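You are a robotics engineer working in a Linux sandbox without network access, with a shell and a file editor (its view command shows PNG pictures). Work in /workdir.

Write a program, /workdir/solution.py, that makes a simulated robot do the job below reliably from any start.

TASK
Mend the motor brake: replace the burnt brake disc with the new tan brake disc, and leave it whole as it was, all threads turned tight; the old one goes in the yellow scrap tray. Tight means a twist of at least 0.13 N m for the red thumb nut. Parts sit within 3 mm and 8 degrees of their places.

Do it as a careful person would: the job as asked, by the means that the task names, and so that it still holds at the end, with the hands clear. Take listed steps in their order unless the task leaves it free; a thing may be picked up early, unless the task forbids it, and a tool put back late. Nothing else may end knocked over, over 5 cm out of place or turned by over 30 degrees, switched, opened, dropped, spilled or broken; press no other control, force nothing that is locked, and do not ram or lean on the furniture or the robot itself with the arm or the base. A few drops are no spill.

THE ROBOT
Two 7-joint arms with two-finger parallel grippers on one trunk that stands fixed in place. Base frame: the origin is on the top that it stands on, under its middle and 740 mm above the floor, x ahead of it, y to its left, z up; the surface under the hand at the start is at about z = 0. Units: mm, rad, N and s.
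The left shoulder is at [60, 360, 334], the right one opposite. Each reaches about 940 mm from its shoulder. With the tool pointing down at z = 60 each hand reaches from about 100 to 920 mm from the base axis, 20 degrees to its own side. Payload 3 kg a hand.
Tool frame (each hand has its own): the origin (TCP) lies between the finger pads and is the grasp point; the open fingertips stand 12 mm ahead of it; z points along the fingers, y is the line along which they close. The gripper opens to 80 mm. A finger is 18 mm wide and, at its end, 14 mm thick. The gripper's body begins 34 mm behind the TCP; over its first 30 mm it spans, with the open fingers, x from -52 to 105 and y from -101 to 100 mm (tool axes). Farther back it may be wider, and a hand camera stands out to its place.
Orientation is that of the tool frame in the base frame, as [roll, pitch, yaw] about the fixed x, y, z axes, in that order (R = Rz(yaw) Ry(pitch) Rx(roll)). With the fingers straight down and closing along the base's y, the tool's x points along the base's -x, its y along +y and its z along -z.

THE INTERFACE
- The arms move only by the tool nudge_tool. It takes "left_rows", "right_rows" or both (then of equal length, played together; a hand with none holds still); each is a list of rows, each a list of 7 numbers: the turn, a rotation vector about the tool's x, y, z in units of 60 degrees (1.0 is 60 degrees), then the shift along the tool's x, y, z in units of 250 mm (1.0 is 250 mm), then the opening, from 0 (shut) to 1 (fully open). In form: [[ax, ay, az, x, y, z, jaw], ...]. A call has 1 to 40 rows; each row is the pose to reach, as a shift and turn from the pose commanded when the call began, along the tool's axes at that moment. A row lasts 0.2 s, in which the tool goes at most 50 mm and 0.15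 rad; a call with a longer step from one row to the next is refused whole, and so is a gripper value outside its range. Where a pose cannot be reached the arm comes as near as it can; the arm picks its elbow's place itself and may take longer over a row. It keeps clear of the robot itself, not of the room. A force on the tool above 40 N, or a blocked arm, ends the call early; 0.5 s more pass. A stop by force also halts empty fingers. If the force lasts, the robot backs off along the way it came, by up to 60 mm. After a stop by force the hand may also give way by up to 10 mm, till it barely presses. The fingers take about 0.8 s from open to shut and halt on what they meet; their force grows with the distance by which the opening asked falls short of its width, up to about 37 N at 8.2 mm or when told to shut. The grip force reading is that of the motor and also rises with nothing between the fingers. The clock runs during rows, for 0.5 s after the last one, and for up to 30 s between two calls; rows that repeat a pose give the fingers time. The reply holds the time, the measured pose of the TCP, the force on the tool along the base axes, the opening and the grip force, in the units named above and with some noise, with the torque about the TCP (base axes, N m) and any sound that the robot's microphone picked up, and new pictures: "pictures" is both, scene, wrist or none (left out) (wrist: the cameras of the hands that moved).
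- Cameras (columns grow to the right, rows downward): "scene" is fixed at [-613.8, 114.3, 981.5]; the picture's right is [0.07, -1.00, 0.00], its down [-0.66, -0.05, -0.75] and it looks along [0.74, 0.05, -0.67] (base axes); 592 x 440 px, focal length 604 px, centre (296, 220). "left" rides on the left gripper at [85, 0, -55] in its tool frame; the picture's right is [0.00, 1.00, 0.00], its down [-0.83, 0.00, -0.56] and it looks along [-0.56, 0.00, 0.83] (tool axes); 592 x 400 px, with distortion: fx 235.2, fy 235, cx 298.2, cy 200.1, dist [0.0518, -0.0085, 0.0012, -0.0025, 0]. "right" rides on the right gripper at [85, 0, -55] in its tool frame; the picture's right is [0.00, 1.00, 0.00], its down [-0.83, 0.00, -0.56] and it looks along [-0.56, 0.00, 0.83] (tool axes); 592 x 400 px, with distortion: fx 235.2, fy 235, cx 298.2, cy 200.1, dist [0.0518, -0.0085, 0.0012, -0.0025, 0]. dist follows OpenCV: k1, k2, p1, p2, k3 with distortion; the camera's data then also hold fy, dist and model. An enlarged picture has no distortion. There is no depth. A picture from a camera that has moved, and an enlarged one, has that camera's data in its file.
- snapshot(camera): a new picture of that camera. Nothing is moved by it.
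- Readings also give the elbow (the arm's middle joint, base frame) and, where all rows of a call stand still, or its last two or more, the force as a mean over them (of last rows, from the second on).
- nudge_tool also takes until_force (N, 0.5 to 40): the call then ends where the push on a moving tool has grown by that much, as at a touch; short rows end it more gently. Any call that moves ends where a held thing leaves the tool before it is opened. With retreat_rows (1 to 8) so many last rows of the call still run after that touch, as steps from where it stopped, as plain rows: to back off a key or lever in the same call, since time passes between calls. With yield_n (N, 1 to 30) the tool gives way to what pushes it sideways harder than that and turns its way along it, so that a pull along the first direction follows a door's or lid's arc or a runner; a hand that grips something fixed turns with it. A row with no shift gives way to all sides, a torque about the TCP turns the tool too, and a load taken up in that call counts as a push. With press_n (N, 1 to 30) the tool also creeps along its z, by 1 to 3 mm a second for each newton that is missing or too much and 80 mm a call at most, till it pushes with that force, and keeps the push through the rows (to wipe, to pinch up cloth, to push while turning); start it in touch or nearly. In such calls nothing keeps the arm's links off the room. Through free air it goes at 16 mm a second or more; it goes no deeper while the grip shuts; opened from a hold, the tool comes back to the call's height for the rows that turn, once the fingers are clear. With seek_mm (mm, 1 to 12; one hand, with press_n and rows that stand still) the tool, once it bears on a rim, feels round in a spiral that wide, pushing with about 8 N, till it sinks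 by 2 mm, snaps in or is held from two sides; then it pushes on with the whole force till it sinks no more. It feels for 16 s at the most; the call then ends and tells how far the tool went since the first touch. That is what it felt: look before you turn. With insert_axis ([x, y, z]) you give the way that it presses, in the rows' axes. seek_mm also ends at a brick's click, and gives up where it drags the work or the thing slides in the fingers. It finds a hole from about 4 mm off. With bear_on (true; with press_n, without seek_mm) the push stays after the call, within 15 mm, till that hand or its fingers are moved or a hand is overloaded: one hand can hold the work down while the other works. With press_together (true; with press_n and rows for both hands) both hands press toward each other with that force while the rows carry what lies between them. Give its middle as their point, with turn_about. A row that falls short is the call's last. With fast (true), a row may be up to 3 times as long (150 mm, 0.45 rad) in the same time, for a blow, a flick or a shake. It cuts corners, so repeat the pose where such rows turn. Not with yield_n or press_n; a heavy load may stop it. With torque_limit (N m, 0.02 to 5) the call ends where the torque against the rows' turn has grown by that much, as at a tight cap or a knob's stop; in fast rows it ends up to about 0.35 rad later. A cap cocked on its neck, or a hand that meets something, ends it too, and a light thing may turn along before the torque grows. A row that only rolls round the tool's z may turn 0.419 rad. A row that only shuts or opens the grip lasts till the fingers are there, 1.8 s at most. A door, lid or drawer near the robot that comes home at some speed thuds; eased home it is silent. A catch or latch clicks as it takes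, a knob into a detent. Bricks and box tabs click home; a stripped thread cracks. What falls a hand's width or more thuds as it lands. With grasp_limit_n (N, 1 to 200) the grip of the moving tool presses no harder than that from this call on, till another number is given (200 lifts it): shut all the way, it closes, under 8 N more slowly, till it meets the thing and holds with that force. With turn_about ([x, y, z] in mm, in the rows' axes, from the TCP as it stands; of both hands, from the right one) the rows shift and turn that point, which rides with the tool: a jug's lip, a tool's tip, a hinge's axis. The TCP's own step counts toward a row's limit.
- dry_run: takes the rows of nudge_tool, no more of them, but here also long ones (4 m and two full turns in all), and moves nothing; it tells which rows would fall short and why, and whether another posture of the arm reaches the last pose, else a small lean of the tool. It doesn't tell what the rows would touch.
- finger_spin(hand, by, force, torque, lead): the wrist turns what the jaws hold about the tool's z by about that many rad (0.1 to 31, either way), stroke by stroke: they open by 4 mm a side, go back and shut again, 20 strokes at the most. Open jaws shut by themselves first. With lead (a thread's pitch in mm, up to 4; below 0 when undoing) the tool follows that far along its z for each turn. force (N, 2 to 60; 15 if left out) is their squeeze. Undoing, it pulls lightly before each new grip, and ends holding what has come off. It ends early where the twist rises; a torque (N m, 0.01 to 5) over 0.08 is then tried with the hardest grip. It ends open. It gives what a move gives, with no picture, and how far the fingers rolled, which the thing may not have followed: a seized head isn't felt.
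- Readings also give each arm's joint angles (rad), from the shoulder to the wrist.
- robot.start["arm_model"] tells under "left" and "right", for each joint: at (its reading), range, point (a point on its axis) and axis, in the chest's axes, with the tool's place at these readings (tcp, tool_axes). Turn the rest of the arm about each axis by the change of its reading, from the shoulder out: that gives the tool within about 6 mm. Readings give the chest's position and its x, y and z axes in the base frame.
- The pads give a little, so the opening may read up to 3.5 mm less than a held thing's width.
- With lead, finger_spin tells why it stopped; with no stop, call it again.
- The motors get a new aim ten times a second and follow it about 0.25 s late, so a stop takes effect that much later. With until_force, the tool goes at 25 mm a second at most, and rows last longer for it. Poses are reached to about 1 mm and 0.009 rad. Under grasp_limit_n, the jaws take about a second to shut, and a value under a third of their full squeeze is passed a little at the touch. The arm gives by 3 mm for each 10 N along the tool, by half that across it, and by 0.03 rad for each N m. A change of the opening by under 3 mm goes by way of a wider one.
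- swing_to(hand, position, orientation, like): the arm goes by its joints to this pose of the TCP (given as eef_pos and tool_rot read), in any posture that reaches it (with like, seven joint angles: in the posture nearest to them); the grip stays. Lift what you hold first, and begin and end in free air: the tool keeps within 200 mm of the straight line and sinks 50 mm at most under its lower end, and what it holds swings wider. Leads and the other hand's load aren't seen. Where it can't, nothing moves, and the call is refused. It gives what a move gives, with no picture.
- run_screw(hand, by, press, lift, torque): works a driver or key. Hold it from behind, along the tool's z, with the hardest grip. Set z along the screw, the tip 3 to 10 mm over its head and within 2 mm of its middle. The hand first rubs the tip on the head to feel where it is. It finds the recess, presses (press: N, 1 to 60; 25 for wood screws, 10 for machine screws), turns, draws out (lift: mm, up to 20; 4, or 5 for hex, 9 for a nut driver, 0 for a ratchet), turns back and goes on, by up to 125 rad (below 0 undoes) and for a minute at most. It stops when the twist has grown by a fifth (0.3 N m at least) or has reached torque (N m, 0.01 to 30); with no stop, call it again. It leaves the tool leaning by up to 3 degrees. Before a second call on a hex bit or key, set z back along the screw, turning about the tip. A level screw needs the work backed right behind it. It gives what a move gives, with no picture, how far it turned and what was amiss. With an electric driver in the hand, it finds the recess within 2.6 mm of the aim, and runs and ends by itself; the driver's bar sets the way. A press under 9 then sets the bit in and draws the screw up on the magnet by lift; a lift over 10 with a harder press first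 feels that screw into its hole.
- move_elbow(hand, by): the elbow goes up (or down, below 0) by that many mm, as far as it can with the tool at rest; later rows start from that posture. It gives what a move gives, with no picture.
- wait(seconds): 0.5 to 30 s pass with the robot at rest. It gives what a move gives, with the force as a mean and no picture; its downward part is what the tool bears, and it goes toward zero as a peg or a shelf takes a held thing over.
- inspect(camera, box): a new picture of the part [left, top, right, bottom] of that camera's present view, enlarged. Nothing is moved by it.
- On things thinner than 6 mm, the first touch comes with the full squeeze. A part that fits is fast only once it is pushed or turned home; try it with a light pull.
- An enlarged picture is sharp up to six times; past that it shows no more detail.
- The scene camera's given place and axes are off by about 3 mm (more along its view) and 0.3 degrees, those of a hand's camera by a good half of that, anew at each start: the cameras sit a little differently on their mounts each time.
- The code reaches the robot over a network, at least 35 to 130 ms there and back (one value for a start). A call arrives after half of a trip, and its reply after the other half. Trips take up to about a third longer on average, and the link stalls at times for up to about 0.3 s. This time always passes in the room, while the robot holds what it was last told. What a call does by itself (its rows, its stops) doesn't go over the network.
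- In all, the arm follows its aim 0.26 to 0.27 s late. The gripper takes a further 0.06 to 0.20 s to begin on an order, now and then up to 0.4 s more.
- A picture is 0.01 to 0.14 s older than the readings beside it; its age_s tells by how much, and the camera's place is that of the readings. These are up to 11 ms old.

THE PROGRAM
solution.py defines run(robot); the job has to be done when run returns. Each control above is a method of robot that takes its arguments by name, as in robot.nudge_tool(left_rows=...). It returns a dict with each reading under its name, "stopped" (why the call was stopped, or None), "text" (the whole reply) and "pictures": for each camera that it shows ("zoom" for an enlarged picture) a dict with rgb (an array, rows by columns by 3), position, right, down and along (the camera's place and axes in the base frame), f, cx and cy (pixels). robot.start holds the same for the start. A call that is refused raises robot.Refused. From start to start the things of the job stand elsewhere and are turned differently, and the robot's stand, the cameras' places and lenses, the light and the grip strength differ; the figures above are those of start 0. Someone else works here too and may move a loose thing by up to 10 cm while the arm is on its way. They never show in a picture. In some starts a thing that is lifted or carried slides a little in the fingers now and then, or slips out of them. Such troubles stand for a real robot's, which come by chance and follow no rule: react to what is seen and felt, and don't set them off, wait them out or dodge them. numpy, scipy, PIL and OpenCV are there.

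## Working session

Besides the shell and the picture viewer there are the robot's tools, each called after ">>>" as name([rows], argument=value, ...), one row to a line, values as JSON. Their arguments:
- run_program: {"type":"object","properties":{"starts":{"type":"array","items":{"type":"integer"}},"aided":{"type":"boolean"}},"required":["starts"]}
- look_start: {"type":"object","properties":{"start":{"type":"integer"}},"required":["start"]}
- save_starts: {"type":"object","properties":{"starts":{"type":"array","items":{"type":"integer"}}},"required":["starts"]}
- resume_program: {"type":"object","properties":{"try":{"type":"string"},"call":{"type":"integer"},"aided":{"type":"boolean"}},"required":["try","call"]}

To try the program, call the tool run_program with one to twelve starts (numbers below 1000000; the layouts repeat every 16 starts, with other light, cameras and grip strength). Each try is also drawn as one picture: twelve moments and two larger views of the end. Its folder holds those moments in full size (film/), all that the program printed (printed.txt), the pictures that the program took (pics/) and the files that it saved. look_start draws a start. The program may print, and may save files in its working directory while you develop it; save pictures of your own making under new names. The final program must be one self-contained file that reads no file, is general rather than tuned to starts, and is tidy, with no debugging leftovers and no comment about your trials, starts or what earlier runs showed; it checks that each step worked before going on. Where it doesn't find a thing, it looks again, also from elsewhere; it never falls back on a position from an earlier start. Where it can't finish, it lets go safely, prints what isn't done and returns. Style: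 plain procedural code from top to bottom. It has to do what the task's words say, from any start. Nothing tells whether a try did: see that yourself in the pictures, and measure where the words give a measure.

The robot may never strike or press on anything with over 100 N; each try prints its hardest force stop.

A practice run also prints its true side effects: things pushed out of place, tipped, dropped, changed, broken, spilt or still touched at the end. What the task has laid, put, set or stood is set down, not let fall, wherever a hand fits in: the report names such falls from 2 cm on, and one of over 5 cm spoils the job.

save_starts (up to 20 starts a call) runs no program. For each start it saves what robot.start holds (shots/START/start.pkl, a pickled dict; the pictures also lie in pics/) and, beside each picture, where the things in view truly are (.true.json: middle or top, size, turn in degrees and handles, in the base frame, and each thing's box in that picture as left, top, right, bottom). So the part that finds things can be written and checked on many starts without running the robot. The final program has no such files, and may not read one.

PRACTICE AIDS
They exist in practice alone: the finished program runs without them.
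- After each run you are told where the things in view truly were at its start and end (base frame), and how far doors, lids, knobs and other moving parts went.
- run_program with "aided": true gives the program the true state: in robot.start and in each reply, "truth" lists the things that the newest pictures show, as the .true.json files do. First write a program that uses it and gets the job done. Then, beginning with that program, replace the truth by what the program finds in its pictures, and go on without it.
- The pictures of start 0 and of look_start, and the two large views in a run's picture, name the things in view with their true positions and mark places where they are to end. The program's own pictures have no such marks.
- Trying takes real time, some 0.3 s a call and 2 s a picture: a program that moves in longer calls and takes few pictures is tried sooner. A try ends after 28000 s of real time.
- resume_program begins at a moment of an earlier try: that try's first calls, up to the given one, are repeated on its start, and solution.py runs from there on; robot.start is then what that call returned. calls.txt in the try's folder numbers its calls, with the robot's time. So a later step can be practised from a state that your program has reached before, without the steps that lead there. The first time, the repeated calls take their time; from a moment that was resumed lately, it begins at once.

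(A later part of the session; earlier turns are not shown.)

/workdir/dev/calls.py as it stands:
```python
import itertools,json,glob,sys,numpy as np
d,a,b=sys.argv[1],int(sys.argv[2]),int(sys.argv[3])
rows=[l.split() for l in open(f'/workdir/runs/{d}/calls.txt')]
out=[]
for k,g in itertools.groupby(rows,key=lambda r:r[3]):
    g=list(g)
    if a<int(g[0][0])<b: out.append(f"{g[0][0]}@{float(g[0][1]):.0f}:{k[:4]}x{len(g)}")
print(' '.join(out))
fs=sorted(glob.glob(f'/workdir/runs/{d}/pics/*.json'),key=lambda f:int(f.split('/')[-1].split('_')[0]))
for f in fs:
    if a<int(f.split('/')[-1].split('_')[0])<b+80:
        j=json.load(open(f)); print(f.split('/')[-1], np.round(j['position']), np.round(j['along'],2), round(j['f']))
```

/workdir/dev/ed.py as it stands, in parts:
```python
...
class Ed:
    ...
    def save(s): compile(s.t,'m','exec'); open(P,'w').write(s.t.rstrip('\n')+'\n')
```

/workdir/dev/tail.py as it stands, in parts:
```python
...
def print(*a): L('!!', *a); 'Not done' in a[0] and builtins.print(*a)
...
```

>>> run_program(starts=[161,162,163,164,165,166,167,168,170,172,173,175], aided=false)

```text
start 161: the program ran to its end; ended at 1243 s after 645 calls; force stops 0; side effects: none; picture: runs/053_start161/film.png
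truly, at the start (base frame, mm): tan brake disc middle [112.0, 230.0, 10.0], turned -65.0 degrees; brake cover middle [223.0, 117.0, 112.0], turned -135.0 degrees; brk scrap top [131.0, -74.0, 4.0], turned -135.0 degrees; leaflet middle [653.0, 84.0, 133.0], turned -142.0 degrees
truly, at the end (base frame, mm): brake cover middle [223.0, 117.0, 112.0], turned -135.0 degrees; burnt brake disc middle [129.0, -75.0, 14.0], turned -89.0 degrees; brk scrap top [131.0, -74.0, 4.0], turned -135.0 degrees; wing nut middle [285.0, -87.0, 10.0], turned -147.0 degrees; yellow scrap tray middle [131.0, -74.0, 15.0], turned -135.0 degrees
fit the new disc: the hand met something on its way
refit nut 2: the fingers did not close on the nut 2

start 162: the program ran to its end; ended at 1222 s after 633 calls; force stops 0; side effects: none; picture: runs/053_start162/film.png
truly, at the start (base frame, mm): tan brake disc middle [177.0, 133.0, 10.0], turned 14.0 degrees; brake cover middle [293.0, 187.0, 112.0], turned -135.0 degrees; brk scrap top [202.0, -4.0, 4.0], turned -135.0 degrees; leaflet middle [589.0, 151.0, 133.0], turned -129.0 degrees; wing nut middle [356.0, -16.0, 10.0], turned -147.0 degrees
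truly, at the end (base frame, mm): brake cover middle [293.0, 187.0, 112.0], turned -135.0 degrees; burnt brake disc middle [202.0, -3.0, 14.0], turned -124.0 degrees; brk scrap top [202.0, -4.0, 4.0], turned -135.0 degrees; yellow scrap tray middle [202.0, -4.0, 15.0], turned -135.0 degrees; wing nut middle [356.0, -16.0, 10.0], turned -147.0 degrees; leaflet middle [589.0, 151.0, 133.0], turned -129.0 degrees

start 163: the program ran to its end; ended at 1391 s after 826 calls; force stops 0; side effects: none; picture: runs/053_start163/film.png
truly, at the start (base frame, mm): tan brake disc middle [167.0, 204.0, 10.0], turned 75.0 degrees; brake cover middle [223.0, 117.0, 112.0], turned -135.0 degrees; brk scrap top [131.0, -74.0, 4.0], turned -135.0 degrees; leaflet middle [523.0, 116.0, 133.0], turned -139.0 degrees
truly, at the end (base frame, mm): brake cover middle [223.0, 117.0, 112.0], turned -135.0 degrees; burnt brake disc middle [129.0, -73.0, 14.0], turned -89.0 degrees; brk scrap top [131.0, -74.0, 4.0], turned -135.0 degrees; yellow scrap tray middle [131.0, -74.0, 15.0], turned -135.0 degrees; leaflet middle [523.0, 116.0, 133.0], turned -139.0 degrees

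start 164: the program ran to its end; ended at 1096 s after 562 calls; force stops 0; side effects: none; picture: runs/053_start164/film.png
truly, at the start (base frame, mm): tan brake disc middle [288.0, 318.0, 10.0], turned 154.0 degrees; brake cover middle [293.0, 187.0, 112.0], turned -135.0 degrees; brk scrap top [88.0, 135.0, 4.0], turned 87.0 degrees; leaflet middle [705.0, 84.0, 133.0], turned -138.0 degrees; wing nut middle [356.0, -16.0, 10.0], turned -147.0 degrees
truly, at the end (base frame, mm): tan brake disc middle [294.0, 187.0, 87.0], turned 135.0 degrees; brake cover middle [293.0, 187.0, 112.0], turned -135.0 degrees; burnt brake disc middle [92.0, 134.0, 14.0], turned -106.0 degrees; brk scrap top [88.0, 135.0, 4.0], turned 87.0 degrees; yellow scrap tray middle [88.0, 135.0, 15.0], turned 87.0 degrees; wing nut middle [356.0, -16.0, 10.0], turned -147.0 degrees

start 165: the program ran to its end; ended at 1178 s after 611 calls; force stops 0; side effects: none; picture: runs/053_start165/film.png
truly, at the start (base frame, mm): tan brake disc middle [341.0, -14.0, 10.0], turned 106.0 degrees; brake cover middle [225.0, 90.0, 112.0], turned -90.0 degrees; brk scrap top [120.0, -109.0, 4.0], turned 92.0 degrees; leaflet middle [516.0, 367.0, 133.0], turned -78.0 degrees; wing nut middle [413.0, -10.0, 10.0], turned -102.0 degrees
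truly, at the end (base frame, mm): brake cover middle [225.0, 90.0, 112.0], turned -90.0 degrees; burnt brake disc middle [119.0, -112.0, 14.0], turned -56.0 degrees; brk scrap top [120.0, -109.0, 4.0], turned 92.0 degrees; wing nut middle [413.0, -10.0, 10.0], turned -102.0 degrees; yellow scrap tray middle [120.0, -109.0, 15.0], turned 92.0 degrees; leaflet middle [516.0, 367.0, 133.0], turned -78.0 degrees
refit the pressure plate: the plate slipped out of the fingers

start 166: the program ran to its end; ended at 1022 s after 2137 calls; force stops 0; side effects: none; picture: runs/053_start166/film.png
truly, at the start (base frame, mm): tan brake disc middle [372.0, 241.0, 10.0], turned -140.0 degrees; brake cover middle [293.0, 187.0, 112.0], turned -135.0 degrees; brk scrap top [93.0, 137.0, 4.0], turned 160.0 degrees; leaflet middle [635.0, 96.0, 133.0], turned -141.0 degrees; wing nut middle [356.0, -16.0, 10.0], turned -147.0 degrees
truly, at the end (base frame, mm): tan brake disc middle [371.0, 242.0, 10.0], turned -141.0 degrees; pressure plate middle [235.0, 7.0, 9.0], turned -162.0 degrees; red thumb nut middle [340.0, 61.0, 7.0], turned -120.0 degrees; red thumb nut middle [340.0, 323.0, 7.0], turned -57.0 degrees; red thumb nut middle [458.0, 241.0, 7.0], turned -153.0 degrees; code wheel middle [448.0, 170.0, 9.0], turned -8.0 degrees; brake cover middle [395.0, -116.0, 40.0], turned -136.0 degrees; burnt brake disc middle [98.0, 134.0, 14.0], turned -92.0 degrees; brk scrap top [93.0, 137.0, 4.0], turned 160.0 degrees; leaflet middle [635.0, 96.0, 133.0], turned -141.0 degrees; wing nut middle [356.0, -16.0, 10.0], turned -147.0 degrees; yellow scrap tray middle [93.0, 137.0, 15.0], turned 160.0 degrees
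fit the new disc: the hand cannot get there
fit the new disc: the hand cannot get there
fit the new disc: the hand cannot get there
fit the new disc: the hand cannot get there
fit the new disc: the hand cannot get there
Not done: fit the new disc, refit the pressure plate, refit nut 1, refit nut 2, refit nut 3, tighten nut 1, tighten nut 2, tighten nut 3, refit the code wheel, refit the cover

start 167: the program ran to its end; ended at 1318 s after 704 calls; force stops 0; side effects: none; picture: runs/053_start167/film.png
truly, at the start (base frame, mm): tan brake disc middle [112.0, 202.0, 10.0], turned -87.0 degrees; brake cover middle [293.0, 187.0, 112.0], turned -135.0 degrees; brk scrap top [202.0, -4.0, 4.0], turned -135.0 degrees; wing nut middle [356.0, -16.0, 10.0], turned -147.0 degrees; leaflet middle [724.0, 210.0, 133.0], turned -124.0 degrees
truly, at the end (base frame, mm): brake cover middle [293.0, 187.0, 112.0], turned -135.0 degrees; burnt brake disc middle [197.0, -1.0, 14.0], turned -94.0 degrees; brk scrap top [202.0, -4.0, 4.0], turned -135.0 degrees; yellow scrap tray middle [202.0, -4.0, 15.0], turned -135.0 degrees; wing nut middle [356.0, -16.0, 10.0], turned -147.0 degrees
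take off nut 2: the nut 2 slipped out of the fingers

start 168: the program ran to its end; ended at 1153 s after 602 calls; force stops 0; side effects: none; picture: runs/053_start168/film.png
truly, at the start (base frame, mm): tan brake disc middle [165.0, 152.0, 10.0], turned -172.0 degrees; brake cover middle [293.0, 187.0, 112.0], turned -135.0 degrees; brk scrap top [202.0, -4.0, 4.0], turned -135.0 degrees; leaflet middle [694.0, 205.0, 133.0], turned -137.0 degrees; wing nut middle [356.0, -16.0, 10.0], turned -147.0 degrees
truly, at the end (base frame, mm): brake cover middle [293.0, 187.0, 112.0], turned -135.0 degrees; burnt brake disc middle [203.0, -5.0, 14.0], turned -124.0 degrees; brk scrap top [202.0, -4.0, 4.0], turned -135.0 degrees; wing nut middle [356.0, -16.0, 10.0], turned -147.0 degrees; yellow scrap tray middle [202.0, -4.0, 15.0], turned -135.0 degrees; leaflet middle [694.0, 205.0, 133.0], turned -137.0 degrees
refit nut 1: the fingers did not close on the nut 1

start 170: the program ran to its end; ended at 1178 s after 599 calls; force stops 0; side effects: none; picture: runs/053_start170/film.png
truly, at the start (base frame, mm): tan brake disc middle [74.0, 201.0, 10.0], turned 17.0 degrees; brake cover middle [223.0, 117.0, 112.0], turned -135.0 degrees; leaflet middle [560.0, -37.0, 133.0], turned -138.0 degrees
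truly, at the end (base frame, mm): brake cover middle [223.0, 117.0, 112.0], turned -135.0 degrees; burnt brake disc middle [131.0, -75.0, 14.0], turned -90.0 degrees; brk scrap top [131.0, -74.0, 4.0], turned -135.0 degrees; wing nut middle [285.0, -87.0, 10.0], turned -147.0 degrees; yellow scrap tray middle [131.0, -74.0, 15.0], turned -135.0 degrees; leaflet middle [560.0, -37.0, 133.0], turned -138.0 degrees
refit nut 2: the fingers did not close on the nut 2

start 172: the program ran to its end; ended at 1280 s after 707 calls; force stops 0; side effects: none; picture: runs/053_start172/film.png
truly, at the start (base frame, mm): tan brake disc middle [4.0, 173.0, 10.0], turned 74.0 degrees; brake cover middle [223.0, 117.0, 112.0], turned -135.0 degrees; brk scrap top [131.0, -74.0, 4.0], turned -135.0 degrees; leaflet middle [524.0, 154.0, 133.0], turned -133.0 degrees; wing nut middle [285.0, -87.0, 10.0], turned -147.0 degrees
truly, at the end (base frame, mm): brake cover middle [223.0, 117.0, 112.0], turned -134.0 degrees; burnt brake disc middle [134.0, -74.0, 14.0], turned -90.0 degrees; brk scrap top [131.0, -74.0, 4.0], turned -135.0 degrees; yellow scrap tray middle [131.0, -74.0, 15.0], turned -135.0 degrees; wing nut middle [285.0, -87.0, 10.0], turned -147.0 degrees; leaflet middle [524.0, 154.0, 133.0], turned -133.0 degrees

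start 173: the program ran to its end; ended at 1133 s after 572 calls; force stops 0; side effects: none; picture: runs/053_start173/film.png
truly, at the start (base frame, mm): tan brake disc middle [96.0, 211.0, 10.0], turned -176.0 degrees; brake cover middle [293.0, 187.0, 112.0], turned -135.0 degrees; brk scrap top [193.0, 32.0, 4.0], turned -155.0 degrees; leaflet middle [695.0, 112.0, 133.0], turned -122.0 degrees; wing nut middle [356.0, -16.0, 10.0], turned -147.0 degrees
truly, at the end (base frame, mm): brake cover middle [293.0, 187.0, 112.0], turned -135.0 degrees; burnt brake disc middle [194.0, 35.0, 14.0], turned -110.0 degrees; brk scrap top [193.0, 32.0, 4.0], turned -155.0 degrees; yellow scrap tray middle [193.0, 32.0, 15.0], turned -155.0 degrees; wing nut middle [356.0, -16.0, 10.0], turned -147.0 degrees; leaflet middle [695.0, 112.0, 133.0], turned -122.0 degrees

start 175: the program ran to its end; ended at 1282 s after 721 calls; force stops 0; side effects: none; picture: runs/053_start175/film.png
truly, at the start (base frame, mm): tan brake disc middle [167.0, 199.0, 10.0], turned -157.0 degrees; brake cover middle [223.0, 117.0, 112.0], turned -135.0 degrees; leaflet middle [621.0, 229.0, 133.0], turned -145.0 degrees
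truly, at the end (base frame, mm): brake cover middle [223.0, 117.0, 112.0], turned -135.0 degrees; yellow scrap tray middle [131.0, -74.0, 15.0], turned -135.0 degrees; wing nut middle [285.0, -87.0, 10.0], turned -147.0 degrees; leaflet middle [621.0, 229.0, 133.0], turned -145.0 degrees
```

View /workdir/runs/053_start166/film.png

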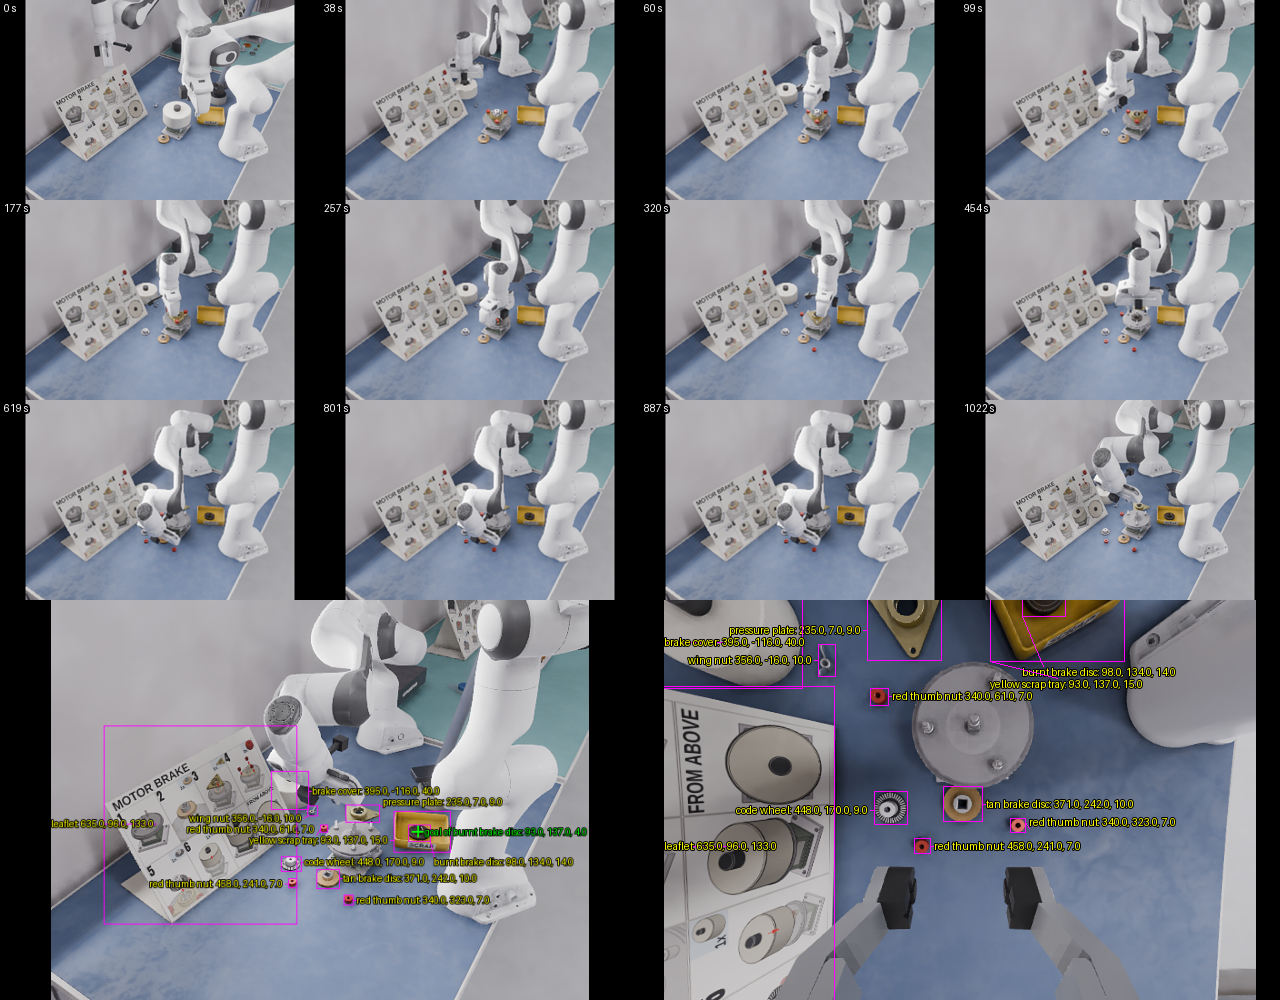

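```bash
cd /workdir; cp solution.py dev/clean_v9.py; python3 dev/calls.py 053_start166 235 1100 | cut -c1-1800 | head -20; python3 - <<'EOF'
from PIL import Image
S=[161,162,163,164,165,167,168,170,172,173,175]
W=Image.new('RGB',(1600,1200))
for i,s in enumerate(S):
    im=Image.open(f'/workdir/runs/053_start{s}/film.png').crop((50,600,590,1000)).resize((400,296)) if False else None
    import glob
    f=sorted(glob.glob(f'/workdir/runs/053_start{s}/film/*.png'))[-1]
    W.paste(Image.open(f).convert('RGB').resize((400,297)),(400*(i%4),300*(i//4)))
W.crop((0,0,1600,900)).save('/workdir/pics/ends053.png')
EOF
```

```text
236@452:dry_x1 237@454:nudgx2 239@455:inspx1 240@458:nudgx1 241@459:dry_x1 242@461:nudgx3 245@468:dry_x1 246@470:nudgx3 249@472:snapx1 250@475:nudgx6 256@482:inspx1 257@482:nudgx1 258@484:dry_x1 259@485:nudgx5 264@491:dry_x1 265@492:nudgx3 268@496:inspx1 269@496:dry_x1 270@498:nudgx2 272@501:movex1 273@501:inspx1 274@501:dry_x1 275@503:nudgx2 277@504:inspx1 278@510:nudgx2 280@511:dry_x9 289@514:nudgx4 293@519:dry_x9 302@522:nudgx3 305@525:inspx1 306@526:dry_x1 307@527:nudgx1 308@529:movex1 309@530:nudgx1 310@530:inspx1 311@531:dry_x1 312@532:nudgx4 316@537:inspx1 317@542:nudgx1 318@542:dry_x1 319@544:nudgx4 323@550:dry_x1810
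268_zoom.json [310. 176. 233.] [-0.47  0.31 -0.83] 1264
272_zoom.json [298. 170. 233.] [-0.11  0.55 -0.83] 1264
277_zoom.json [282. 170. 233.] [ 0.32  0.46 -0.83] 1264
287_right.json [110.  53. 204.] [-0.1   0.55 -0.83] 235
295_zoom.json [109.  50. 140.] [-0.1   0.55 -0.83] 692
307_zoom.json [373. 240. 266.] [-0.04  0.19 -0.98] 953
312_zoom.json [498. 164. 220.] [-0.6   0.38 -0.7 ] 953
317_zoom.json [407.  99. 221.] [-0.16  0.7  -0.7 ] 953
345_zoom.json [370. 242. 265.] [-0.11  0.16 -0.98] 952
350_zoom.json [493. 166. 220.] [-0.61  0.38 -0.7 ] 952
357_zoom.json [249. 161. 221.] [ 0.6   0.39 -0.7 ] 953
```

View /workdir/pics/ends053.png

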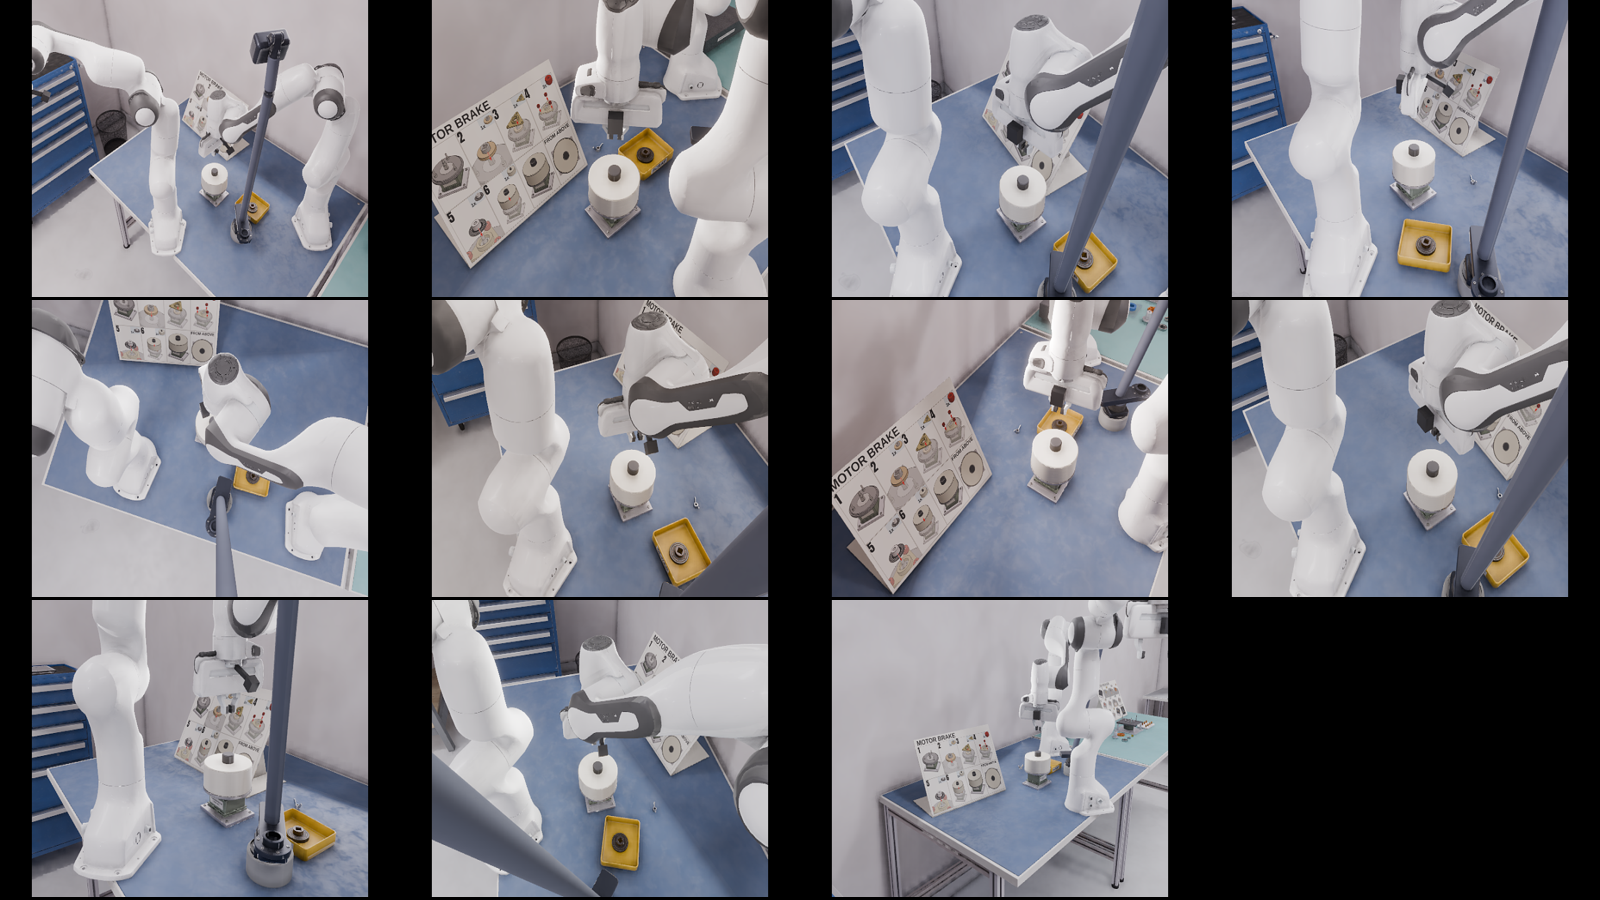

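```bash
cd /workdir && cmp solution.py dev/clean_v9.py && echo same && wc -l solution.py && python3 -c "import ast;ast.parse(open('solution.py').read());print('parses')" && grep -nE "open\(|pickle|truth|np\.load|imread|imwrite|\.save\(" solution.py; grep -niE "start [0-9]|trial|debug|earlier run|TODO" solution.py; ls -d */ | head -30
```

```text
same
1499 solution.py
parses
728:        trial = path(hand(), way + [pose], 40)
729:        rows = rows_for(trial[::-1 - len(trial) // 40][::-1])
dev/
pics/
runs/
shots/
start0/
```

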